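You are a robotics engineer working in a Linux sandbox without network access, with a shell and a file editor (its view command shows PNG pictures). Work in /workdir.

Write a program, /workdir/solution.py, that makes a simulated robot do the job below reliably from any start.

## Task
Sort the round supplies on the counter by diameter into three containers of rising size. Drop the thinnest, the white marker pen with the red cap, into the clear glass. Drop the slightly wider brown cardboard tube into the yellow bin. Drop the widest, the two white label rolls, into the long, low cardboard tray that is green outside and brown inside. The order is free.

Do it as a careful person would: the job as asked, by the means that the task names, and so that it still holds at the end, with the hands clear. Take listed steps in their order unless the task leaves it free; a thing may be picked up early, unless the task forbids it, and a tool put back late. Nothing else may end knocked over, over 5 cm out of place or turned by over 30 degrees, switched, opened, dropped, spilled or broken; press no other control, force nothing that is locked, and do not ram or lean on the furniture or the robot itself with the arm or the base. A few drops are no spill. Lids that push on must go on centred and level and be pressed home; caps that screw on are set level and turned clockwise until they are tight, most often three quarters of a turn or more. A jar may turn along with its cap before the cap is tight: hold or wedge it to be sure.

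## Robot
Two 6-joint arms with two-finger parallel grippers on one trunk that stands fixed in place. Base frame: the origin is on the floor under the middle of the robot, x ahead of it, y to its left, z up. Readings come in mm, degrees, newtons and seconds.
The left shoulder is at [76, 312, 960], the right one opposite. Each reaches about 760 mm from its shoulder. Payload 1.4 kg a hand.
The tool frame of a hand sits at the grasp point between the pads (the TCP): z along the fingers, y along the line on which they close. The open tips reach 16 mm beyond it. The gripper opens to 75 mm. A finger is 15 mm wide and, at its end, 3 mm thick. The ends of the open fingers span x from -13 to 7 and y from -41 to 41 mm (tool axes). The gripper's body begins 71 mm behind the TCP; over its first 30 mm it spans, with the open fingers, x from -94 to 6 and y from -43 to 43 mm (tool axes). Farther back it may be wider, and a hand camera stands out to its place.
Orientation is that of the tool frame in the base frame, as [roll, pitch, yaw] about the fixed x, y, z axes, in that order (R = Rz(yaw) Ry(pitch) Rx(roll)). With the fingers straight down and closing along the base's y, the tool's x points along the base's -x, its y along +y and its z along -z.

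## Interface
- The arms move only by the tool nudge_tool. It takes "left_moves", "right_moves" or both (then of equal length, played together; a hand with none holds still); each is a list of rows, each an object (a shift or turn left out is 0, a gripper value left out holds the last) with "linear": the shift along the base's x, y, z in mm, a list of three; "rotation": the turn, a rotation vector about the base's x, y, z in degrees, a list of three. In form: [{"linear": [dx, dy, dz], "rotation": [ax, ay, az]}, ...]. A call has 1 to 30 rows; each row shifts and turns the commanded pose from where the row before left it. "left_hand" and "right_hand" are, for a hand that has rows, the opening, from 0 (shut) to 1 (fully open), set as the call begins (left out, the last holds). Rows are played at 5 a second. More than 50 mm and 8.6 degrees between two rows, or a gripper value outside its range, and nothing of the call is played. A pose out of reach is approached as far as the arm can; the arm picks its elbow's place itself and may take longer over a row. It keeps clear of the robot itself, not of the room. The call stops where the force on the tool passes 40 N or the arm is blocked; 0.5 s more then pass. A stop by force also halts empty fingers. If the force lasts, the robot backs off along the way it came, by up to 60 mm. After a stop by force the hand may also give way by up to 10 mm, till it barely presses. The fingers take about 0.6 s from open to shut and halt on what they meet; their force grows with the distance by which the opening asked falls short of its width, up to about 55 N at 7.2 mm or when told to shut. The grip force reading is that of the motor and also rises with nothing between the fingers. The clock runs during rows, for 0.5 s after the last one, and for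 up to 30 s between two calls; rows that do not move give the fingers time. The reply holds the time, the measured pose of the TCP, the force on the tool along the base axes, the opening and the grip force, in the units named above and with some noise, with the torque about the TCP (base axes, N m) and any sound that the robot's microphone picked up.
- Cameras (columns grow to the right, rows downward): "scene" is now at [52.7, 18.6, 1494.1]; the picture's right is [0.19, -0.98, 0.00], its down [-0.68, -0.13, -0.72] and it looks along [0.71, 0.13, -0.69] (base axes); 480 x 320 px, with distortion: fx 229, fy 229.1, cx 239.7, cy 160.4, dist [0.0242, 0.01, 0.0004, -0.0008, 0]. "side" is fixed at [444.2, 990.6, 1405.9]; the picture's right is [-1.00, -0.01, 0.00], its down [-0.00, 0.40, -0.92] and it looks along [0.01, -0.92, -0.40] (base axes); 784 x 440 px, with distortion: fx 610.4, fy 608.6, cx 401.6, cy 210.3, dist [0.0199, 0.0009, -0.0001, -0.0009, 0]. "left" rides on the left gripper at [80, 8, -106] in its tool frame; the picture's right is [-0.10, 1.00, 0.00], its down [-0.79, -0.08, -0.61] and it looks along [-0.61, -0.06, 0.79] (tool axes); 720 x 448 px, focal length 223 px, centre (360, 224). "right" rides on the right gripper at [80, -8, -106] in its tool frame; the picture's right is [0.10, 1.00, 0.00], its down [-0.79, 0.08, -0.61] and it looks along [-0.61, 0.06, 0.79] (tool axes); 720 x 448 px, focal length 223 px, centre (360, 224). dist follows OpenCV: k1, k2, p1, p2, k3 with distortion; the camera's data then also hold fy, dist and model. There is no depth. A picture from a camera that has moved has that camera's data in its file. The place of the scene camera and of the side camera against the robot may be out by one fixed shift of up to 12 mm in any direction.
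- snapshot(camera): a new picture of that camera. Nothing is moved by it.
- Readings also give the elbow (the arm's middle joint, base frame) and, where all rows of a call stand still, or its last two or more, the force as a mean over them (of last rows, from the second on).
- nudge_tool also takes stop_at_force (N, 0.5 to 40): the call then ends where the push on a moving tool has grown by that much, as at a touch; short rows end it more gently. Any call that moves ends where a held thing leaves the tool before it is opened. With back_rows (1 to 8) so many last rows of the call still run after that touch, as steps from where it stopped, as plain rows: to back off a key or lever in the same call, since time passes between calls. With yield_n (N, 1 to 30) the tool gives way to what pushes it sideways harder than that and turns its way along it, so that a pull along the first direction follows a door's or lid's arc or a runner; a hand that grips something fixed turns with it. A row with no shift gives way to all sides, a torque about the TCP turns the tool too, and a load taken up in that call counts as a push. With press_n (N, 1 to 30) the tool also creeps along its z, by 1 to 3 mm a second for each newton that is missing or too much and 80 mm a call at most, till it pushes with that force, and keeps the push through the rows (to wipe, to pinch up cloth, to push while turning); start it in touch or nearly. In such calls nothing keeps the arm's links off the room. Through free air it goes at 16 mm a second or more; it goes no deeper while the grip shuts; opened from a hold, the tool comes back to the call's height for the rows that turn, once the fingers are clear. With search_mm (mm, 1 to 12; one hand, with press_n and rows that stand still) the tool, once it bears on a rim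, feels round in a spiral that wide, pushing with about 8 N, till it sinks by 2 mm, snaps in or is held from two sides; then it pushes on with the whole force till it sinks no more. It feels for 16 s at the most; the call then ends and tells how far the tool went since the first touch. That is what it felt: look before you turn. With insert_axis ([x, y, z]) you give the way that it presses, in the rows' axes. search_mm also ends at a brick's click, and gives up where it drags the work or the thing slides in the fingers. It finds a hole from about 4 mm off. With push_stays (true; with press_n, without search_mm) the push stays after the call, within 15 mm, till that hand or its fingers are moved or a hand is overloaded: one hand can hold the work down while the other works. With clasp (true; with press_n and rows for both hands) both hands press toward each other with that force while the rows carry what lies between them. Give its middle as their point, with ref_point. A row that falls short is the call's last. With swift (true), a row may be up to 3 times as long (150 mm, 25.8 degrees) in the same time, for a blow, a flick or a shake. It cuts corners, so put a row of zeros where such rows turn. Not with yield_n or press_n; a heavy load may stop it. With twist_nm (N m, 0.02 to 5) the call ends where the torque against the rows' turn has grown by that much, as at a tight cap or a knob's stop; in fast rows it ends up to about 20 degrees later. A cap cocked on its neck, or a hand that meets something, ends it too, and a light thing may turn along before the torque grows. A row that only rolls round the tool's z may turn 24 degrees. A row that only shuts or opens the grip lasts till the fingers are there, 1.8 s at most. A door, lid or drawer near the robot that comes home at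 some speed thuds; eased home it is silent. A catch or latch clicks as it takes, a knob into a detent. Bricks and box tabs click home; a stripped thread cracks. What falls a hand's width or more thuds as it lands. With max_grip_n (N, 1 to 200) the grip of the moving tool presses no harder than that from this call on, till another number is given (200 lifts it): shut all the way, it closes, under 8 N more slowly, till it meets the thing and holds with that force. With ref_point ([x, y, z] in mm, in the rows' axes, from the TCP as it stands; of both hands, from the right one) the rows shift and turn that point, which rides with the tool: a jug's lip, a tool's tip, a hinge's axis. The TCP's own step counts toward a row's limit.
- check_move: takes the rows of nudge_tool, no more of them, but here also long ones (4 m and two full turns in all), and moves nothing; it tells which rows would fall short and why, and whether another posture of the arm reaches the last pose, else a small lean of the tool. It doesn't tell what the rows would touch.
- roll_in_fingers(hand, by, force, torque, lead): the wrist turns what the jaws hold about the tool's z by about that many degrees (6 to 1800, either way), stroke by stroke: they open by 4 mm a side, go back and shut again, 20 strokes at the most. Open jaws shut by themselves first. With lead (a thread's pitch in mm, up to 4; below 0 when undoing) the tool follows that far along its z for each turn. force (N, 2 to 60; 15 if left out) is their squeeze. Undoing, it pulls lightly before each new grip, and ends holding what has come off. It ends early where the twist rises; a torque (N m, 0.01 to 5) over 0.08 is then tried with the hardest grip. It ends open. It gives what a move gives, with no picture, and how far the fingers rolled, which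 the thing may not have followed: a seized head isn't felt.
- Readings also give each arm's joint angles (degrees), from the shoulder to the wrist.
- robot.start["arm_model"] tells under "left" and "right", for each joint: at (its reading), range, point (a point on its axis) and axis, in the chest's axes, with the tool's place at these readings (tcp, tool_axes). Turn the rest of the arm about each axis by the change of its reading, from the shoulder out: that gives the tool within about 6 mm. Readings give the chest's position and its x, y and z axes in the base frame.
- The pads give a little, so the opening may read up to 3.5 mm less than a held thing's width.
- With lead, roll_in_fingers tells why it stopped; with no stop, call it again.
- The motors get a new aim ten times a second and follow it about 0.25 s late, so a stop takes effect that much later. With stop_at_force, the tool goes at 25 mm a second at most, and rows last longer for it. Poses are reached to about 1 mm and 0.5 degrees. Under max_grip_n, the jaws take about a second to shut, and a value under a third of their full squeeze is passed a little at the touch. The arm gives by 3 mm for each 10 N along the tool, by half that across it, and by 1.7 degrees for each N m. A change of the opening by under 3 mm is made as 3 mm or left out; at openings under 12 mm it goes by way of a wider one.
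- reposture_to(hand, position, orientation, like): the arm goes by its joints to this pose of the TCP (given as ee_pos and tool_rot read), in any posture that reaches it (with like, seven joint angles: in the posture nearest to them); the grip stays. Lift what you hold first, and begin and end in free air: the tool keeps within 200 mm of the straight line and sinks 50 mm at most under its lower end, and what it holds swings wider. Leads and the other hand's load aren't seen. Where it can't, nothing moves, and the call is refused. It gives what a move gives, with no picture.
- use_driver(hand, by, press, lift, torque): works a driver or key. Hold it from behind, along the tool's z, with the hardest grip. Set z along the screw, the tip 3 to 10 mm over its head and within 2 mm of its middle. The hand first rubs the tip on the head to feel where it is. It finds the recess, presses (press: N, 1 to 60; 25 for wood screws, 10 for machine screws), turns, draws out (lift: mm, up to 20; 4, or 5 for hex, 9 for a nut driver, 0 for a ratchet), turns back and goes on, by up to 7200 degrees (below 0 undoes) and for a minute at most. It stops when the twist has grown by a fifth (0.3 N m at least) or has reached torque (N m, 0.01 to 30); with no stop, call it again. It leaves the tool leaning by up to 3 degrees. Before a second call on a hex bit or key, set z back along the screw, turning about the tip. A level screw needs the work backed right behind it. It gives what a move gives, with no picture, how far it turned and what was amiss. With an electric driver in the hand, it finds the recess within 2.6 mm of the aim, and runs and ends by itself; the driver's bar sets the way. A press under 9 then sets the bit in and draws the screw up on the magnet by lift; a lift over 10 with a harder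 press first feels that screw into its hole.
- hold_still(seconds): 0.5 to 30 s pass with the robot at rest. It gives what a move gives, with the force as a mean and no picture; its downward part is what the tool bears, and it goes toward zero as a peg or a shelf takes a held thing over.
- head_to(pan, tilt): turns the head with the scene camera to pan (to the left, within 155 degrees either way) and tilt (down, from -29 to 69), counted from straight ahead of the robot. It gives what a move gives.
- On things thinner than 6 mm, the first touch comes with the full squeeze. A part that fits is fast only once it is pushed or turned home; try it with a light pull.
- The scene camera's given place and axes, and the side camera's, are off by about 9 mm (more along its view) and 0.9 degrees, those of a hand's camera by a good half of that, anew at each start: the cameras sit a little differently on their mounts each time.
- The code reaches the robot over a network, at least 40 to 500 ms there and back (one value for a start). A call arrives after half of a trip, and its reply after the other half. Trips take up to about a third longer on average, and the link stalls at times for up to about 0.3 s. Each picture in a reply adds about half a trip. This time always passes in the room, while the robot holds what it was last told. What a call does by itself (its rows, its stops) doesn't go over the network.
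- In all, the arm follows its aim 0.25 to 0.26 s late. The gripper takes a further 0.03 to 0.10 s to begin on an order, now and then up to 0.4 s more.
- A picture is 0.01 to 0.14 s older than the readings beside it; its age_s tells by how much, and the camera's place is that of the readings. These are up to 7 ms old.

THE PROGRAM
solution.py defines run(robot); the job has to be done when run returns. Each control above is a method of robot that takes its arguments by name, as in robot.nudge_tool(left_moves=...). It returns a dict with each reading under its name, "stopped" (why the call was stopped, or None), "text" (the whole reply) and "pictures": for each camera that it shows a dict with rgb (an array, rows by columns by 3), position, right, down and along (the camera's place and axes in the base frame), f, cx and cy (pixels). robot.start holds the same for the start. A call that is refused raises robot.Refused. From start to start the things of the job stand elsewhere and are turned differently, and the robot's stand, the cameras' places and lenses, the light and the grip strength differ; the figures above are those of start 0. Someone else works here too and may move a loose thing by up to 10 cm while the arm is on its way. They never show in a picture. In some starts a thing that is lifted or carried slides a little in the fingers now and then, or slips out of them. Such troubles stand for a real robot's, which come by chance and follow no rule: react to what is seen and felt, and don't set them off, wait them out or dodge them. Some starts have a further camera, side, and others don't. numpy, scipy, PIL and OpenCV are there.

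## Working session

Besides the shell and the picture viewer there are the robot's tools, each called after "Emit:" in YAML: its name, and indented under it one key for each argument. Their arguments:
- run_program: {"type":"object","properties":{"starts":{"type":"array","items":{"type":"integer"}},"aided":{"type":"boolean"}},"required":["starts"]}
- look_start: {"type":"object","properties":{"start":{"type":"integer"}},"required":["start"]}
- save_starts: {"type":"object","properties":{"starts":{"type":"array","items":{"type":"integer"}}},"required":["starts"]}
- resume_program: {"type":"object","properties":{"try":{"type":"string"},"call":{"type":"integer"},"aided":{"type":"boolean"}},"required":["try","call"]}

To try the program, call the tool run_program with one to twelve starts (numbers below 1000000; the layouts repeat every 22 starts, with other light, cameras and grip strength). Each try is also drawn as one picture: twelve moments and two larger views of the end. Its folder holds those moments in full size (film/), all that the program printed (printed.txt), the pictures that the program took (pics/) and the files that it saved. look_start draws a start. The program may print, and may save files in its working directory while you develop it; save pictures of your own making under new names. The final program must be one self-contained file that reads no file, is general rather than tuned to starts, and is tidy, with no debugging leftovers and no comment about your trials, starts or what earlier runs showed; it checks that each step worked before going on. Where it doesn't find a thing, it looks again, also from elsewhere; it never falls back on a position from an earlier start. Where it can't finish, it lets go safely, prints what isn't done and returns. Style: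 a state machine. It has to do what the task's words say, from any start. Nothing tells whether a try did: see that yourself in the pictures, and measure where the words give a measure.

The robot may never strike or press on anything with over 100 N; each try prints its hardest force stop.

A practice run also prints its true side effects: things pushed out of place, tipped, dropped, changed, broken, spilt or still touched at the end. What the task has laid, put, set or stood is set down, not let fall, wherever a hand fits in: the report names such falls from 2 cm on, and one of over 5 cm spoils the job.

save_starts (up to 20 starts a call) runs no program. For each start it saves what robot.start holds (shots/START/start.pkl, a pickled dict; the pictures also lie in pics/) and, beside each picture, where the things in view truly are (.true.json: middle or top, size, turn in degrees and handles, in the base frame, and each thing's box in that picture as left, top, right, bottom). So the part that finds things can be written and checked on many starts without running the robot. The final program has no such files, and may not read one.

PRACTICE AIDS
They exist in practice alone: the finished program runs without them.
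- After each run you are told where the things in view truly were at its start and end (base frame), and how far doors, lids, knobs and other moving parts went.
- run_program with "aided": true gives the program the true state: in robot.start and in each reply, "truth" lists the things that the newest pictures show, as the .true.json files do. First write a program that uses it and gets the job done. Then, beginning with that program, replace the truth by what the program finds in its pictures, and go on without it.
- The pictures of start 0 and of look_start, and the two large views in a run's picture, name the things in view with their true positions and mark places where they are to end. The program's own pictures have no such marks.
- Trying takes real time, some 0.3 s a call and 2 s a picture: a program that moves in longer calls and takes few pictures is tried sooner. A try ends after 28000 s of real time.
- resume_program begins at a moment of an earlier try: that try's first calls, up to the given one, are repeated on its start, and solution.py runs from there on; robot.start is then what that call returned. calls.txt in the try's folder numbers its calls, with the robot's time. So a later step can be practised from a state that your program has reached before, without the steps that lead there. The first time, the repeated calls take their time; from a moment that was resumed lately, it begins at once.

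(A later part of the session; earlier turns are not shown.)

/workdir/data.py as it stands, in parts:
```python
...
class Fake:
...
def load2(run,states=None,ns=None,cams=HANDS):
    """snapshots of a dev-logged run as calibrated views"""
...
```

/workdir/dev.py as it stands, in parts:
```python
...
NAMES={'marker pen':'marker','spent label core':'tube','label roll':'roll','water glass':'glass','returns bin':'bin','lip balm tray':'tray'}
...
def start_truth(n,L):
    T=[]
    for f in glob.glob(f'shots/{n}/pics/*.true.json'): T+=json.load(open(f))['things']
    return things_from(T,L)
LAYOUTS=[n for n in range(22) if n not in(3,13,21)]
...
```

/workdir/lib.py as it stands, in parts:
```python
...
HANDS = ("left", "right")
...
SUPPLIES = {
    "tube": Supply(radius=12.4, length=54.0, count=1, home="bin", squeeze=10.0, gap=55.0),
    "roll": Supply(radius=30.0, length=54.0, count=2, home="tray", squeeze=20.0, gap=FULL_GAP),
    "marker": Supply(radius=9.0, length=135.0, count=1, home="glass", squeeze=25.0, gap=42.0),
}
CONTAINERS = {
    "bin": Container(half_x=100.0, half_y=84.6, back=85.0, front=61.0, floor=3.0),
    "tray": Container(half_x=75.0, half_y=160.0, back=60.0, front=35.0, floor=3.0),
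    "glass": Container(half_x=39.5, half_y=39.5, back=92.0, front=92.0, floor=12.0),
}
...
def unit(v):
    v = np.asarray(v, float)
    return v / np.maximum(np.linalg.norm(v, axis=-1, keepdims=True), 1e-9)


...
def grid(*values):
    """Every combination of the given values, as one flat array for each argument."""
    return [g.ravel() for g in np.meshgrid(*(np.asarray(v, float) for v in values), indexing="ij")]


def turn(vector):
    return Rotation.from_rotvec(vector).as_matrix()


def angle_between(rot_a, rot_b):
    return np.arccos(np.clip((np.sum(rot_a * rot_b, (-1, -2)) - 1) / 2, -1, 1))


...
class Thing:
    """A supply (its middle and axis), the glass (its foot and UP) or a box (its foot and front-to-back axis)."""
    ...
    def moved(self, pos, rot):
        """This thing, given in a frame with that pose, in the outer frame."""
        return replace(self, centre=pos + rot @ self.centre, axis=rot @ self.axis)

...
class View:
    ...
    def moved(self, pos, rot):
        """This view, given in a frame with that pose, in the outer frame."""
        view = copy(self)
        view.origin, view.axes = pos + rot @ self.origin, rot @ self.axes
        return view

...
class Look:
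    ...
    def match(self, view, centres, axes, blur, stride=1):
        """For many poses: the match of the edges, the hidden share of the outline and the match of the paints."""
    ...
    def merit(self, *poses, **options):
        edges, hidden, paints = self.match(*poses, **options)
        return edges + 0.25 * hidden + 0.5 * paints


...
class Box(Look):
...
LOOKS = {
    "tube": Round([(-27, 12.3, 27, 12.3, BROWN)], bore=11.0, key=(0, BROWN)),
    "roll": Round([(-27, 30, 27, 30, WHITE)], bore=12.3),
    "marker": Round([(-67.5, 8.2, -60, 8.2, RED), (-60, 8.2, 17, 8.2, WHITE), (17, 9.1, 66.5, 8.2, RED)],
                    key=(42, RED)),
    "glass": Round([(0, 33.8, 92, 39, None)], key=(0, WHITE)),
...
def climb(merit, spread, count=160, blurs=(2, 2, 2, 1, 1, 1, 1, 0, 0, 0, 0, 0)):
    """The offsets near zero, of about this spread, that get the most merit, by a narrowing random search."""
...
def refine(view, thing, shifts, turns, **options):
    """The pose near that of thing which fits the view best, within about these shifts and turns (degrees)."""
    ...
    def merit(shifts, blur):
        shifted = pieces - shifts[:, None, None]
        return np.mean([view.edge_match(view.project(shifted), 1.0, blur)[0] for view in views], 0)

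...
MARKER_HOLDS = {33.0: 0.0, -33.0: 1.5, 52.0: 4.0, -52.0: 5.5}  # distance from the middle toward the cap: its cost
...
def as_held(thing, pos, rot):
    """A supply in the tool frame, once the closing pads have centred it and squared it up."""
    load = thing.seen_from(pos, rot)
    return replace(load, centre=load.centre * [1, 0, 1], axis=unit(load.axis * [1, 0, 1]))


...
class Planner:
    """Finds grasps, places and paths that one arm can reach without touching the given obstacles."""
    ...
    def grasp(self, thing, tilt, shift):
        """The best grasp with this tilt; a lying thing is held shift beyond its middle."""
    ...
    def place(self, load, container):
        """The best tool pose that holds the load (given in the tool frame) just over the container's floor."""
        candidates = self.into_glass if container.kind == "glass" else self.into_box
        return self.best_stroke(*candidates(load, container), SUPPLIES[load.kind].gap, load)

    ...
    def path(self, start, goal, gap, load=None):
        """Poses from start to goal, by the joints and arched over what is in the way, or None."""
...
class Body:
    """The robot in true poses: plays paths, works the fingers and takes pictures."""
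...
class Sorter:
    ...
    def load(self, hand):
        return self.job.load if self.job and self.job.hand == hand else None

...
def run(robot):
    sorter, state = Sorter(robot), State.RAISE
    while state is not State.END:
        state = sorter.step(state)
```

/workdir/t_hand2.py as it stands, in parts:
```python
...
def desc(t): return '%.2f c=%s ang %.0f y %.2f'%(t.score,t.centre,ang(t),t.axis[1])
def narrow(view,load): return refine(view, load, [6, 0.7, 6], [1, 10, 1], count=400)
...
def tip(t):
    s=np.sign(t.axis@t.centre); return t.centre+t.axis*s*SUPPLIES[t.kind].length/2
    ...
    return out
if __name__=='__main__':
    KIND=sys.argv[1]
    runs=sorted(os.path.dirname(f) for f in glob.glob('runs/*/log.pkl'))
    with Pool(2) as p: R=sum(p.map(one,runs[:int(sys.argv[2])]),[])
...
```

```bash
cd /workdir && cat > t_hand3.py <<'E'
from data import *
import time,sys
from multiprocessing import Pool
from t_hand2 import ang,desc,narrow,tip
PINCH=np.array([0.,0,9]); ACROSS=np.array([0.,1,0])
def foot(t,p): return t.centre+t.axis*(t.axis@(p-t.centre))
def wide(view, load):
    look, reach = LOOKS[load.kind], SUPPLIES[load.kind].length / 2
    pinch=foot(load,PINCH); found=[]
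    for swing in np.radians(np.arange(-75, 76, 15)):
        more, skew, slide, depth = grid(np.radians([-5, 0, 5]), [-0.1, 0, 0.1], np.arange(-reach, reach, 5), [-4, 0, 4])
        axes = unit(turn(np.outer(swing + more, ACROSS)) @ load.axis + np.outer(skew, ACROSS))
        centres = pinch + axes * slide[:, None] + np.cross(axes, ACROSS) * depth[:, None]
        best = np.argmax(look.merit(view, centres, axes, 2, stride=2))
        found.append(refine(view, Thing(load.kind, centres[best], axes[best]), [4, 2, 4], [3, 5, 3], count=300))
    return [(t,np.linalg.norm(foot(t,pinch)-pinch)) for t in found]
def one(run):
    out=[]; rng=np.random.default_rng(1)
    for l in load2(run,states=['CARRY','ALIGN','LOWER']):
        if not l['load'] or l['load'].kind!=KIND: continue
        v=l['tview']; ref=narrow(v,l['load'])
        a=rng.choice([-1,1])*rng.uniform(15,55); R=turn([0,np.radians(a),0]); p=foot(ref,PINCH)+rng.normal(0,2,3)*[1,0,1]
        prior=replace(ref,centre=p+R@(ref.centre-p+ref.axis*rng.uniform(-15,15)),axis=R@ref.axis)
        out.append(dict(id=(run[5:],l['n'],l['state']),ref=ref,load=l['load'],prior=prior,w0=wide(v,l['load']),n1=narrow(v,prior),w1=wide(v,prior)))
    return out
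if __name__=='__main__':
    KIND=sys.argv[1]
    runs=sorted(os.path.dirname(f) for f in glob.glob('runs/*/log.pkl'))
    with Pool(2) as p: R=sum(p.map(one,runs[-int(sys.argv[2]):]),[])
    pickle.dump(R,open('hand3_%s.pkl'%KIND,'wb'))
E
cat > t_hand4.py <<'E'
from t_hand3 import *
R=[r for r in pickle.load(open('hand3_%s.pkl'%sys.argv[1],'rb')) if r['id'][0]!='014_start1']
def pick(n,w,trig,margin,lim):
    if n.score>trig: return n
    c=[t for t,m in w if m<lim and t.score>n.score+margin]
    return max(c,key=lambda t:t.score,default=n)
for trig in(0.42,0.5,0.55,0.6,1):
  for margin in(0.05,0.1,0.15):
    row=[]
    for lim in(4,6,8,99):
        e0=np.array([np.linalg.norm(tip(pick(r['ref'],r['w0'],trig,margin,lim))-tip(r['ref'])) for r in R])
        e1=np.array([np.linalg.norm(tip(pick(r['n1'],r['w1'],trig,margin,lim))-tip(r['ref'])) for r in R])
        row.append('lim%d: spoil %d miss %d'%(lim,(e0>15).sum(),(e1>15).sum()))
    print(trig,margin,len(R),' | '.join(row))
print('narrow only',sum(np.linalg.norm(tip(r['n1'])-tip(r['ref']))>15 for r in R))
E
time OMP_NUM_THREADS=1 python3 t_hand3.py marker 40 && python3 t_hand4.py marker
```

```text
0.42 0.05 130 lim4: spoil 0 miss 39 | lim6: spoil 0 miss 34 | lim8: spoil 0 miss 34 | lim99: spoil 0 miss 36
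0.42 0.1 130 lim4: spoil 0 miss 39 | lim6: spoil 0 miss 34 | lim8: spoil 0 miss 34 | lim99: spoil 0 miss 36
0.42 0.15 130 lim4: spoil 0 miss 41 | lim6: spoil 0 miss 36 | lim8: spoil 0 miss 37 | lim99: spoil 0 miss 38
0.5 0.05 130 lim4: spoil 0 miss 35 | lim6: spoil 2 miss 29 | lim8: spoil 4 miss 29 | lim99: spoil 7 miss 31
0.5 0.1 130 lim4: spoil 0 miss 35 | lim6: spoil 1 miss 29 | lim8: spoil 2 miss 29 | lim99: spoil 5 miss 31
0.5 0.15 130 lim4: spoil 0 miss 37 | lim6: spoil 1 miss 31 | lim8: spoil 2 miss 32 | lim99: spoil 5 miss 33
0.55 0.05 130 lim4: spoil 1 miss 31 | lim6: spoil 3 miss 25 | lim8: spoil 5 miss 25 | lim99: spoil 14 miss 27
0.55 0.1 130 lim4: spoil 0 miss 31 | lim6: spoil 1 miss 25 | lim8: spoil 2 miss 25 | lim99: spoil 12 miss 27
0.55 0.15 130 lim4: spoil 0 miss 33 | lim6: spoil 1 miss 27 | lim8: spoil 2 miss 28 | lim99: spoil 8 miss 29
0.6 0.05 130 lim4: spoil 1 miss 27 | lim6: spoil 5 miss 21 | lim8: spoil 7 miss 22 | lim99: spoil 17 miss 24
0.6 0.1 130 lim4: spoil 0 miss 28 | lim6: spoil 2 miss 22 | lim8: spoil 3 miss 22 | lim99: spoil 15 miss 24
0.6 0.15 130 lim4: spoil 0 miss 31 | lim6: spoil 1 miss 25 | lim8: spoil 2 miss 26 | lim99: spoil 8 miss 27
1 0.05 130 lim4: spoil 1 miss 27 | lim6: spoil 5 miss 21 | lim8: spoil 7 miss 22 | lim99: spoil 20 miss 24
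1 0.1 130 lim4: spoil 0 miss 28 | lim6: spoil 2 miss 22 | lim8: spoil 3 miss 22 | lim99: spoil 18 miss 24
1 0.15 130 lim4: spoil 0 miss 31 | lim6: spoil 1 miss 25 | lim8: spoil 2 miss 26 | lim99: spoil 9 miss 27
narrow only 81
real	1m16.388s
user	2m26.268s
sys	0m2.420s
```

```bash
cd /workdir && cat >> t_hand4.py <<'E'
for r in R:
    t=pick(r['n1'],r['w1'],1,0.1,6); e=np.linalg.norm(tip(t)-tip(r['ref']))
    if e>15:
        b=min(r['w1'],key=lambda x:np.linalg.norm(tip(x[0])-tip(r['ref'])))
        print(r['id'],'err %.0f'%e,'N' if t is r['n1'] else 'W','ref',desc(r['ref']),'| got',desc(t),'miss %.0f'%np.linalg.norm(foot(t,foot(r['prior'],PINCH))-foot(r['prior'],PINCH)),'| nearest %.2f miss %.0f err %.0f'%(b[0].score,b[1],np.linalg.norm(tip(b[0])-tip(r['ref']))))
E
python3 t_hand4.py marker | tail -22
```

```text
('011_start2', 108, 'ALIGN') err 61 N ref 0.52 c=[-34.2  -0.9  38.1] ang 124 y -0.01 | got 0.52 c=[-6.8 -1.3 49.5] ang 152 y 0.00 miss 10 | nearest 0.52 miss 3 err 0
('011_start2', 111, 'LOWER') err 66 N ref 0.48 c=[-33.2  -1.4  36.8] ang 125 y -0.01 | got 0.57 c=[-15.4  -2.9  66.9] ang 152 y 0.01 miss 11 | nearest 0.46 miss 3 err 4
('011_start2', 113, 'LOWER') err 66 N ref 0.46 c=[-33.3  -1.1  37.2] ang 125 y -0.02 | got 0.59 c=[-15.5  -2.9  67.2] ang 152 y 0.01 miss 11 | nearest 0.47 miss 1 err 0
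('012_start4', 205, 'ALIGN') err 74 N ref 0.52 c=[-36.7  -1.5  41.5] ang 123 y -0.01 | got 0.51 c=[-3.5 -2.2 54.4] ang 157 y 0.02 miss 10 | nearest 0.52 miss 4 err 1
('012_start4', 208, 'LOWER') err 72 N ref 0.51 c=[-34.9  -1.2  39.7] ang 124 y -0.01 | got 0.47 c=[-13.7  -2.6  70.9] ang 154 y -0.00 miss 10 | nearest 0.51 miss 2 err 0
('012_start4', 210, 'LOWER') err 69 N ref 0.53 c=[-34.8  -1.3  39.3] ang 124 y -0.01 | got 0.58 c=[-15.8  -3.   70.9] ang 152 y 0.01 miss 11 | nearest 0.53 miss 2 err 1
('012_start8', 187, 'CARRY') err 50 N ref 0.56 c=[24.9  1.8 35.1] ang -120 y -0.02 | got 0.42 c=[11.5  0.7 44.7] ang -149 y 0.02 miss 4 | nearest 0.56 miss 7 err 0
('013_start12', 119, 'ALIGN') err 79 N ref 0.69 c=[-25.5  -1.2  34.8] ang -54 y -0.04 | got 0.74 c=[ 7.7 -1.2 53.8] ang -19 y -0.05 miss 18 | nearest 0.69 miss 3 err 0
('013_start12', 122, 'LOWER') err 56 N ref 0.68 c=[-26.2  -2.   35.5] ang -54 y -0.05 | got 0.76 c=[-3.3 -2.  48.9] ang -29 y -0.06 miss 11 | nearest 0.68 miss 2 err 0
('013_start20', 104, 'ALIGN') err 67 N ref 0.60 c=[-36.5  -0.9  37.9] ang 123 y -0.02 | got 0.56 c=[-7.2 -2.  51.3] ang 154 y 0.02 miss 10 | nearest 0.62 miss 2 err 0
('014_start0', 169, 'CARRY') err 49 N ref 0.51 c=[-34.6  -0.4  43.5] ang 129 y 0.01 | got 0.58 c=[-9.8 -0.5 47.7] ang 151 y 0.02 miss 7 | nearest 0.52 miss 4 err 2
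('014_start0', 171, 'ALIGN') err 51 N ref 0.45 c=[-35.9  -0.9  44. ] ang 129 y 0.01 | got 0.51 c=[-20.2  -1.1  64.9] ang 150 y 0.01 miss 6 | nearest 0.45 miss 2 err 1
('014_start0', 174, 'LOWER') err 50 N ref 0.55 c=[-33.8  -0.3  42.8] ang 129 y 0.01 | got 0.68 c=[-18.6  -0.6  63.7] ang 151 y 0.01 miss 7 | nearest 0.55 miss 1 err 2
('015_start10', 185, 'CARRY') err 19 W ref 0.57 c=[29.7  1.3 13.4] ang -83 y -0.01 | got 0.65 c=[32.2  1.2  7.2] ang -72 y -0.01 miss 3 | nearest 0.57 miss 4 err 0
('015_start7', 206, 'CARRY') err 69 N ref 0.52 c=[-31.1  -0.4  30.8] ang 120 y -0.01 | got 0.57 c=[-1.6 -0.3 46.4] ang 152 y 0.01 miss 14 | nearest 0.55 miss 6 err 7
('015_start7', 208, 'ALIGN') err 70 N ref 0.45 c=[-30.   -0.1  30.4] ang 120 y 0.01 | got 0.51 c=[-5.4 -0.5 53.7] ang 152 y 0.01 miss 14 | nearest 0.46 miss 0 err 4
('015_start7', 211, 'LOWER') err 66 N ref 0.46 c=[-33.7  -1.1  34.4] ang 119 y -0.00 | got 0.41 c=[-19.6  -1.6  67.5] ang 146 y -0.01 miss 13 | nearest 0.44 miss 2 err 4
('017_start36', 129, 'ALIGN') err 20 N ref 0.68 c=[31.9  0.  16.2] ang 77 y -0.01 | got 0.65 c=[35.1  1.3  6.6] ang 85 y 0.03 miss 6 | nearest 0.68 miss 1 err 0
('020_start56', 123, 'ALIGN') err 73 N ref 0.61 c=[-27.1  -1.7  37. ] ang -54 y -0.03 | got 0.84 c=[ 3.6 -1.5 54.6] ang -22 y -0.03 miss 16 | nearest 0.63 miss 4 err 0
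('020_start56', 129, 'LOWER') err 56 N ref 0.58 c=[-27.   -0.3  37.1] ang -54 y -0.01 | got 0.72 c=[-3.8 -0.3 50.1] ang -29 y -0.02 miss 11 | nearest 0.62 miss 2 err 1
('020_start64', 104, 'ALIGN') err 65 N ref 0.46 c=[-28.   -1.5  31.9] ang 126 y -0.02 | got 0.57 c=[-1.4 -1.9 49.1] ang 155 y -0.00 miss 14 | nearest 0.46 miss 4 err 5
('020_start64', 107, 'LOWER') err 65 N ref 0.53 c=[-29.2  -1.4  34.3] ang 125 y -0.01 | got 0.58 c=[-10.1  -2.7  62.5] ang 151 y -0.00 miss 14 | nearest 0.53 miss 1 err 0
```

```bash
cd /workdir; ls *.py; grep -n "def things_from" -A22 dev.py; cat src/p1_arm.py | sed -n 1,60p
```

```text
data.py
dev.py
ends.py
final_v1.py
lib.py
mont.py
rep.py
solution.py
t_al.py
t_anchor.py
t_ba.py
t_c.py
t_c2.py
t_cal.py
t_col.py
t_find.py
t_fing.py
t_g.py
t_gl.py
t_gl2.py
t_hand.py
t_hand2.py
t_hand3.py
t_hand4.py
t_hid.py
t_in.py
t_load.py
t_load2.py
t_ly.py
t_ly2.py
t_manh.py
t_merge.py
t_off.py
t_osc.py
t_over.py
t_plan.py
t_play.py
t_pool.py
t_pool2.py
t_probe.py
t_reach.py
t_roll.py
t_s.py
t_shape.py
t_side.py
t_slip.py
t_still.py
t_sv.py
t_tips.py
tab.py
15:def things_from(truth,L):
16-    out=[]
17-    for t in truth:
18-        k=NAMES.get(t['name'])
19-        if not k or 'centre' not in t: continue
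20-        c=np.array(t['centre']); yaw=np.radians(t['yaw'])
21-        if k in L.CONTAINERS:
22-            c=c*[1,1,0]+[0,0,860]; ax=L.heading(yaw+np.pi/2) if k!='glass' else L.UP.copy()
23-        elif k=='marker': ax=L.heading(yaw)
24-        else: ax=L.UP.copy()
25-        if not any(o.kind==k and np.linalg.norm(o.centre-c)<3 for o in out): out.append(L.Thing(k,c,ax))
26-    return out
27-def start_truth(n,L):
28-    T=[]
29-    for f in glob.glob(f'shots/{n}/pics/*.true.json'): T+=json.load(open(f))['things']
30-    return things_from(T,L)
31-LAYOUTS=[n for n in range(22) if n not in(3,13,21)]
32-def looks(run):
33-    """log entries of a run with their picture paths"""
34-    L=json.load(open(run+'/log.json'))
35-    fs=[f[:-4] for f in sorted(glob.glob(run+'/pics/*.png')) if not os.path.basename(f).startswith('000_')]
36-    for l,f in zip(L,fs):
37-        assert f.endswith(l['cam']),(f,l['cam'])


# ---------------------------------------------------------------- the arms

REST_POSE = np.array([340.0, 0.0, 885.0])


class Arm:
    """Closed-form kinematics of one arm, built from the robot's arm model.

    A posture is: the yaw of the arm's plane, the slopes of its three links, the hand's side swing and its roll.
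    The wrist's true angles may differ from their readings by an offset; poses are true ones unless named readings.
    """

    def __init__(self, hand, model, chest):
        point = np.array(model["point"], float) + chest
        axis = np.array(model["axis"], float)
        tool = np.array(model["tool_axes"], float).T
        self.hand = hand
        self.side = 1.0 if hand == "left" else -1.0
        self.base = self.model_base = point[0] * [1, 1, 0]
        self.offset = np.zeros(6)
        outward = unit(np.cross(axis[1], UP))
        wrist = point[6] + axis[6] * ((point[5] - point[6]) @ axis[6])
        self.wrist = tool.T @ (wrist - np.array(model["tcp"]) - chest)
        shoulder, elbow, pitch, wrist, swing = (
            complex(p @ outward, p[2])
            for p in (point[1] - self.base, point[3] - self.base, point[4] - self.base, wrist - self.base,
                      unit(np.cross(tool[:, 2], axis[1]))))
        self.shoulder = shoulder
        self.links = np.array([abs(elbow - shoulder), abs(pitch - elbow), (wrist - pitch) / swing])
        slopes = np.angle([elbow - shoulder, pitch - elbow, swing])
        self.zero = np.radians(model["at"])[[1, 3, 4]] + np.diff(slopes, prepend=0.0)
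        limits = np.radians(model["range"])
        self.pitch_limits = limits[[1, 3, 4]]
        self.wrist_limits = np.ptp(limits[[5, 6]], axis=1) / 2

    def solve(self, pos, rot):
        """The posture for tool poses, and its slack: degrees to a joint's limit or mm to full stretch."""
        wrist = pos + rot @ self.wrist - self.base
        yaw = np.arctan2(wrist[..., 1], wrist[..., 0])
        normal = heading(yaw + np.pi / 2)
        y, z = rot[..., 1], rot[..., 2]
        swing = unit(np.cross(z, normal))
        side = np.arcsin(np.clip(dot(z, normal), -1, 1))
        roll = np.arctan2(dot(y, swing), dot(y, np.cross(swing, z)))
        last = np.arctan2(swing[..., 2], dot(swing, heading(yaw)))
        span = (np.hypot(wrist[..., 0], wrist[..., 1]) + 1j * wrist[..., 2]
                - self.links[2] * np.exp(1j * last) - self.shoulder)
        upper, fore, reach = self.links[0].real, self.links[1].real, np.abs(span)
        first = np.angle(span) + np.arccos(np.clip((upper ** 2 + reach ** 2 - fore ** 2) / (2 * upper * reach), -1, 1))
        posture = np.stack([yaw, first, np.angle(span - upper * np.exp(1j * first)), last, side, roll], -1)
        both = np.stack([posture, posture - self.offset])
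        joints = wrap(self.zero - np.diff(both[..., 1:4], axis=-1, prepend=0.0))
        room = np.concatenate([joints - self.pitch_limits[:, 0], self.pitch_limits[:, 1] - joints,
                               self.wrist_limits - np.abs(both[..., 4:])], -1)
        return posture, np.minimum(np.degrees(room.min((0, -1))), upper + fore - reach)

    def joints(self, posture):
        """Shoulder, elbow, wrist pitch joint and wrist centre, and the axis of the side swing."""
```

```bash
cd /workdir
cat > t_holds.py <<'E'
from data import *
from multiprocessing import Pool
np.set_printoptions(suppress=True,precision=1,linewidth=200)
def one(s):
    S=pickle.load(open(f'shots/{s}/start.pkl','rb')); B=Body(Fake(S)); T=start_truth(s,L)
    m=[t for t in T if t.kind=='marker'][0]; g=[t for t in T if t.kind=='glass'][0]
    obs=[t for t in T if t.kind in CONTAINERS]
    res=[]
    for h in HANDS:
        P=Planner(B.arms[h],obs)
        for tilt,shift in zip(*grid(np.radians(np.arange(-40,61,5)),list(MARKER_HOLDS))):
            gr=P.grasp(m,tilt,shift); ld=gr and as_held(m,gr.pos,gr.rot); pl=gr and P.place(ld,g)
            if pl:
                le=ld.axis*np.sign(ld.axis@ld.centre)
                res.append((gr.cost+pl.cost+0.3*angle_between(gr.rot,pl.rot)+MARKER_HOLDS[shift],h[0],round(np.degrees(tilt)),shift,np.degrees(np.arctan2(le[0],le[2]))))
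    res.sort()
    f=lambda r:'%.1f %s tilt %d shift %d long %.0f'%r
    alt=[r for r in res if abs(r[4]+35)>30]; alt2=[r for r in res if r[4]>0]
    return '%2d best %s | off-axis>30: %s | camera side: %s'%(s,f(res[0]),alt and f(alt[0]),alt2 and f(alt2[0]))
with Pool(2) as p:
    for r in p.map(one,LAYOUTS+[n+22 for n in LAYOUTS if n+22<40]): print(r)
E
time OMP_NUM_THREADS=1 python3 t_holds.py
```

```text
 0 best 3.3 l tilt 20 shift 33 long 110 | off-axis>30: 3.3 l tilt 20 shift 33 long 110 | camera side: 3.3 l tilt 20 shift 33 long 110
 1 best 2.9 l tilt -20 shift 33 long 70 | off-axis>30: 2.9 l tilt -20 shift 33 long 70 | camera side: 2.9 l tilt -20 shift 33 long 70
 2 best 3.3 l tilt 40 shift -33 long -50 | off-axis>30: 3.9 l tilt 15 shift 33 long 105 | camera side: 3.9 l tilt 15 shift 33 long 105
 4 best 5.0 l tilt 35 shift -33 long -55 | off-axis>30: 6.1 l tilt 20 shift -33 long -70 | camera side: 6.2 l tilt 25 shift 33 long 115
 5 best 3.0 l tilt 10 shift 33 long 100 | off-axis>30: 3.0 l tilt 10 shift 33 long 100 | camera side: 3.0 l tilt 10 shift 33 long 100
 6 best 1.7 l tilt -40 shift 33 long 50 | off-axis>30: 1.7 l tilt -40 shift 33 long 50 | camera side: 1.7 l tilt -40 shift 33 long 50
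 7 best 1.6 l tilt 5 shift 33 long 95 | off-axis>30: 1.6 l tilt 5 shift 33 long 95 | camera side: 1.6 l tilt 5 shift 33 long 95
 8 best 1.4 l tilt -15 shift 33 long 75 | off-axis>30: 1.4 l tilt -15 shift 33 long 75 | camera side: 1.4 l tilt -15 shift 33 long 75
 9 best 2.4 l tilt -30 shift 33 long 60 | off-axis>30: 2.4 l tilt -30 shift 33 long 60 | camera side: 2.4 l tilt -30 shift 33 long 60
10 best 3.2 l tilt 15 shift 33 long 105 | off-axis>30: 3.2 l tilt 15 shift 33 long 105 | camera side: 3.2 l tilt 15 shift 33 long 105
11 best 1.6 l tilt -25 shift 33 long 65 | off-axis>30: 1.6 l tilt -25 shift 33 long 65 | camera side: 1.6 l tilt -25 shift 33 long 65
12 best 6.4 l tilt 35 shift -33 long -55 | off-axis>30: 7.3 l tilt 20 shift -33 long -70 | camera side: 14.4 l tilt 25 shift 33 long 118
14 best 1.7 l tilt -5 shift 33 long 85 | off-axis>30: 1.7 l tilt -5 shift 33 long 85 | camera side: 1.7 l tilt -5 shift 33 long 85
15 best 1.4 l tilt -30 shift 33 long 60 | off-axis>30: 1.4 l tilt -30 shift 33 long 60 | camera side: 1.4 l tilt -30 shift 33 long 60
16 best 1.5 l tilt -40 shift 33 long 50 | off-axis>30: 1.5 l tilt -40 shift 33 long 50 | camera side: 1.5 l tilt -40 shift 33 long 50
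17 best 1.8 l tilt -40 shift 33 long 50 | off-axis>30: 1.8 l tilt -40 shift 33 long 50 | camera side: 1.8 l tilt -40 shift 33 long 50
18 best 3.6 l tilt 35 shift -33 long -55 | off-axis>30: 4.2 l tilt 15 shift 33 long 105 | camera side: 4.2 l tilt 15 shift 33 long 105
19 best 2.2 l tilt -40 shift 33 long 50 | off-axis>30: 2.2 l tilt -40 shift 33 long 50 | camera side: 2.2 l tilt -40 shift 33 long 50
20 best 5.5 l tilt 40 shift -33 long -50 | off-axis>30: 7.1 l tilt 20 shift -33 long -70 | camera side: 8.3 l tilt -35 shift 33 long 55
22 best 3.3 l tilt 20 shift 33 long 110 | off-axis>30: 3.3 l tilt 20 shift 33 long 110 | camera side: 3.3 l tilt 20 shift 33 long 110
23 best 3.0 l tilt -15 shift 33 long 75 | off-axis>30: 3.0 l tilt -15 shift 33 long 75 | camera side: 3.0 l tilt -15 shift 33 long 75
24 best 3.3 l tilt 40 shift -33 long -50 | off-axis>30: 3.9 l tilt 15 shift 33 long 105 | camera side: 3.9 l tilt 15 shift 33 long 105
26 best 5.0 l tilt 35 shift -33 long -55 | off-axis>30: 6.1 l tilt 20 shift -33 long -70 | camera side: 6.2 l tilt 25 shift 33 long 115
27 best 3.0 l tilt 10 shift 33 long 100 | off-axis>30: 3.0 l tilt 10 shift 33 long 100 | camera side: 3.0 l tilt 10 shift 33 long 100
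28 best 1.5 l tilt -35 shift 33 long 55 | off-axis>30: 1.5 l tilt -35 shift 33 long 55 | camera side: 1.5 l tilt -35 shift 33 long 55
29 best 1.7 l tilt 0 shift 33 long 90 | off-axis>30: 1.7 l tilt 0 shift 33 long 90 | camera side: 1.7 l tilt 0 shift 33 long 90
30 best 1.4 l tilt -15 shift 33 long 75 | off-axis>30: 1.4 l tilt -15 shift 33 long 75 | camera side: 1.4 l tilt -15 shift 33 long 75
31 best 2.4 l tilt -30 shift 33 long 60 | off-axis>30: 2.4 l tilt -30 shift 33 long 60 | camera side: 2.4 l tilt -30 shift 33 long 60
32 best 3.2 l tilt 15 shift 33 long 105 | off-axis>30: 3.2 l tilt 15 shift 33 long 105 | camera side: 3.2 l tilt 15 shift 33 long 105
33 best 1.6 l tilt -35 shift 33 long 55 | off-axis>30: 1.6 l tilt -35 shift 33 long 55 | camera side: 1.6 l tilt -35 shift 33 long 55
34 best 6.4 l tilt 35 shift -33 long -55 | off-axis>30: 7.3 l tilt 20 shift -33 long -70 | camera side: 14.4 l tilt 25 shift 33 long 118
36 best 1.8 l tilt -10 shift 33 long 80 | off-axis>30: 1.8 l tilt -10 shift 33 long 80 | camera side: 1.8 l tilt -10 shift 33 long 80
37 best 1.4 l tilt -30 shift 33 long 60 | off-axis>30: 1.4 l tilt -30 shift 33 long 60 | camera side: 1.4 l tilt -30 shift 33 long 60
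38 best 1.5 l tilt -40 shift 33 long 50 | off-axis>30: 1.5 l tilt -40 shift 33 long 50 | camera side: 1.5 l tilt -40 shift 33 long 50
39 best 1.7 l tilt -40 shift 33 long 50 | off-axis>30: 1.7 l tilt -40 shift 33 long 50 | camera side: 1.7 l tilt -40 shift 33 long 50
real	0m21.256s
user	0m34.471s
sys	0m3.363s
```

```bash
cd /workdir && cat > t_hand5.py <<'E'
from data import *
import time,sys
from multiprocessing import Pool
from t_hand2 import ang,desc,narrow,tip
np.set_printoptions(suppress=True,precision=1,linewidth=200)
PINCH=np.array([0.,0,9]); ACROSS=np.array([0.,1,0]); K=0.003
def foot(t,p): return t.centre+t.axis*(t.axis@(p-t.centre))
def miss(c,a,pinch): return np.linalg.norm(np.cross(c-pinch,a)*[1,1,1],axis=-1)
def fit(view,thing,pinch,slide,swing,count):
    look=LOOKS[thing.kind]; s0=thing.axis@(thing.centre-pinch)
    def poses(o):
        axes=unit(turn(np.outer(o[:,0],ACROSS))@thing.axis+np.outer(o[:,1],ACROSS))
        return pinch+axes*(s0+o[:,2:3])+np.cross(axes,ACROSS)*o[:,3:4]+np.outer(o[:,4],ACROSS),axes
    o=climb(lambda o,blur:look.merit(view,*poses(o),blur)-K*(o[:,3]**2+o[:,4]**2),[np.radians(swing),0.04,slide,3,1.2],count=count)[None]
    best=poses(o)
    edges, hidden, paints = (float(value[0]) for value in look.match(view, *best, 0))
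    return Thing(thing.kind, best[0][0], best[1][0], edges / max(1 - hidden, 0.6) * paints),np.hypot(o[0,3],o[0,4])
def wide(view, load, pinch):
    found=[]; base=replace(load,axis=unit(load.axis*[1,0,1]))
    for swing in np.radians([0,-15,15,-30,30,-45,45,-60,60]):
        R=turn(ACROSS*swing)
        found.append(fit(view,replace(base,centre=pinch+R@(base.centre-pinch),axis=R@base.axis),pinch,9,6,300))
    return found
def one(run):
    out=[]; rng=np.random.default_rng(1)
    for l in load2(run,states=['CARRY','ALIGN','LOWER']):
        if not l['load'] or l['load'].kind!=KIND: continue
        if l['load'].axis[1]==0: pinch=foot(l['load'],PINCH)
        v=l['tview']; ref=narrow(v,l['load'])
        a=rng.choice([-1,1])*rng.uniform(15,55); R=turn([0,np.radians(a),0]); p=pinch
        prior=replace(ref,centre=p+R@(ref.centre-p+ref.axis*rng.uniform(-18,18)),axis=R@ref.axis)
        t0=time.process_time(); w0=wide(v,l['load'],pinch); dt=time.process_time()-t0
        T=[u for u in l['truth'] or [] if NAMES.get(u['name'])==KIND and 'centre' in u]
        out.append(dict(id=(run[5:],l['n'],l['state']),ref=ref,load=l['load'],prior=prior,w0=w0,w1=wide(v,prior,pinch),dt=dt,T=T,tool=l['tool'],pinch=pinch))
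    return out
if __name__=='__main__':
    KIND=sys.argv[1]
    runs=sorted(os.path.dirname(f) for f in glob.glob('runs/*/log.pkl'))
    with Pool(2) as p: R=sum(p.map(one,runs[-int(sys.argv[2]):]),[])
    pickle.dump(R,open('hand5_%s.pkl'%KIND,'wb'))
E
cat > t_hand6.py <<'E'
from t_hand5 import *
R=[r for r in pickle.load(open('hand5_%s.pkl'%sys.argv[1],'rb')) if r['id'][0]!='014_start1']
print('cpu',np.mean([r['dt'] for r in R]))
def pick(w,k,margin):
    return max(((t.score-k*m*m+margin*(i==0),i,t,m) for i,(t,m) in enumerate(w)))[2:]
for k in(0,0.0015,0.003,0.005):
    row=[]
    for margin in(0,0.05,0.1,0.15):
        e0=np.array([np.linalg.norm(tip(pick(r['w0'],k,margin)[0])-tip(r['ref'])) for r in R])
        e1=np.array([np.linalg.norm(tip(pick(r['w1'],k,margin)[0])-tip(r['ref'])) for r in R])
        row.append('m%.2f: spoil %d miss %d'%(margin,(e0>15).sum(),(e1>15).sum()))
    print(k,len(R),' | '.join(row))
for w in('w0','w1'):
  for r in R:
    t,m=pick(r[w],0.003,0.05); e=np.linalg.norm(tip(t)-tip(r['ref']))
    if e>12:
        b=min(r[w],key=lambda x:np.linalg.norm(tip(x[0])-tip(r['ref'])))
        print(w,r['id'],'err %.0f'%e,'ref',desc(r['ref']),'| got',desc(t),'miss %.0f'%m,'| nearest %.2f miss %.0f err %.0f'%(b[0].score,b[1],np.linalg.norm(tip(b[0])-tip(r['ref']))))
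def err(r,t):
    c=t.moved(*r['tool']).centre; return min(np.linalg.norm(c-u['centre']) for u in r['T'])
Q=[r for r in R if r['T']]
print('centre err vs truth: old',np.percentile([err(r,r['ref']) for r in Q],[50,90,100]),'new',np.percentile([err(r,pick(r['w0'],.003,.05)[0]) for r in Q],[50,90,100]))
print('scores',np.percentile([pick(r['w0'],.003,.05)[0].score for r in R],[0,5,25,50])*100)
E
time OMP_NUM_THREADS=1 python3 t_hand5.py marker 40 && python3 t_hand6.py marker
```

```text
cpu 0.27950404913076954
0 130 m0.00: spoil 10 miss 2 | m0.05: spoil 8 miss 2 | m0.10: spoil 1 miss 2 | m0.15: spoil 1 miss 4
0.0015 130 m0.00: spoil 7 miss 1 | m0.05: spoil 3 miss 1 | m0.10: spoil 1 miss 1 | m0.15: spoil 1 miss 3
0.003 130 m0.00: spoil 4 miss 1 | m0.05: spoil 2 miss 1 | m0.10: spoil 1 miss 1 | m0.15: spoil 1 miss 3
0.005 130 m0.00: spoil 2 miss 1 | m0.05: spoil 2 miss 1 | m0.10: spoil 1 miss 1 | m0.15: spoil 1 miss 3
w0 ('014_start0', 169, 'CARRY') err 36 ref 0.51 c=[-34.6  -0.4  43.5] ang 129 y 0.01 | got 0.52 c=[-10.1   0.1  19.3] ang 139 y 0.03 miss 1 | nearest 0.38 miss 2 err 9
w0 ('015_start10', 185, 'CARRY') err 19 ref 0.57 c=[29.7  1.3 13.4] ang -83 y -0.01 | got 0.65 c=[32.2  1.2  7. ] ang -72 y -0.01 miss 1 | nearest 0.57 miss 1 err 0
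w1 ('015_start10', 185, 'CARRY') err 19 ref 0.57 c=[29.7  1.3 13.4] ang -83 y -0.01 | got 0.65 c=[32.2  1.2  7. ] ang -72 y -0.01 miss 1 | nearest 0.57 miss 1 err 0
centre err vs truth: old [ 3.5  8.  16.1] new [ 3.1  5.  20.5]
scores [42.6 47.3 59.6 65.7]
real	1m6.104s
user	2m3.813s
sys	0m3.072s
```

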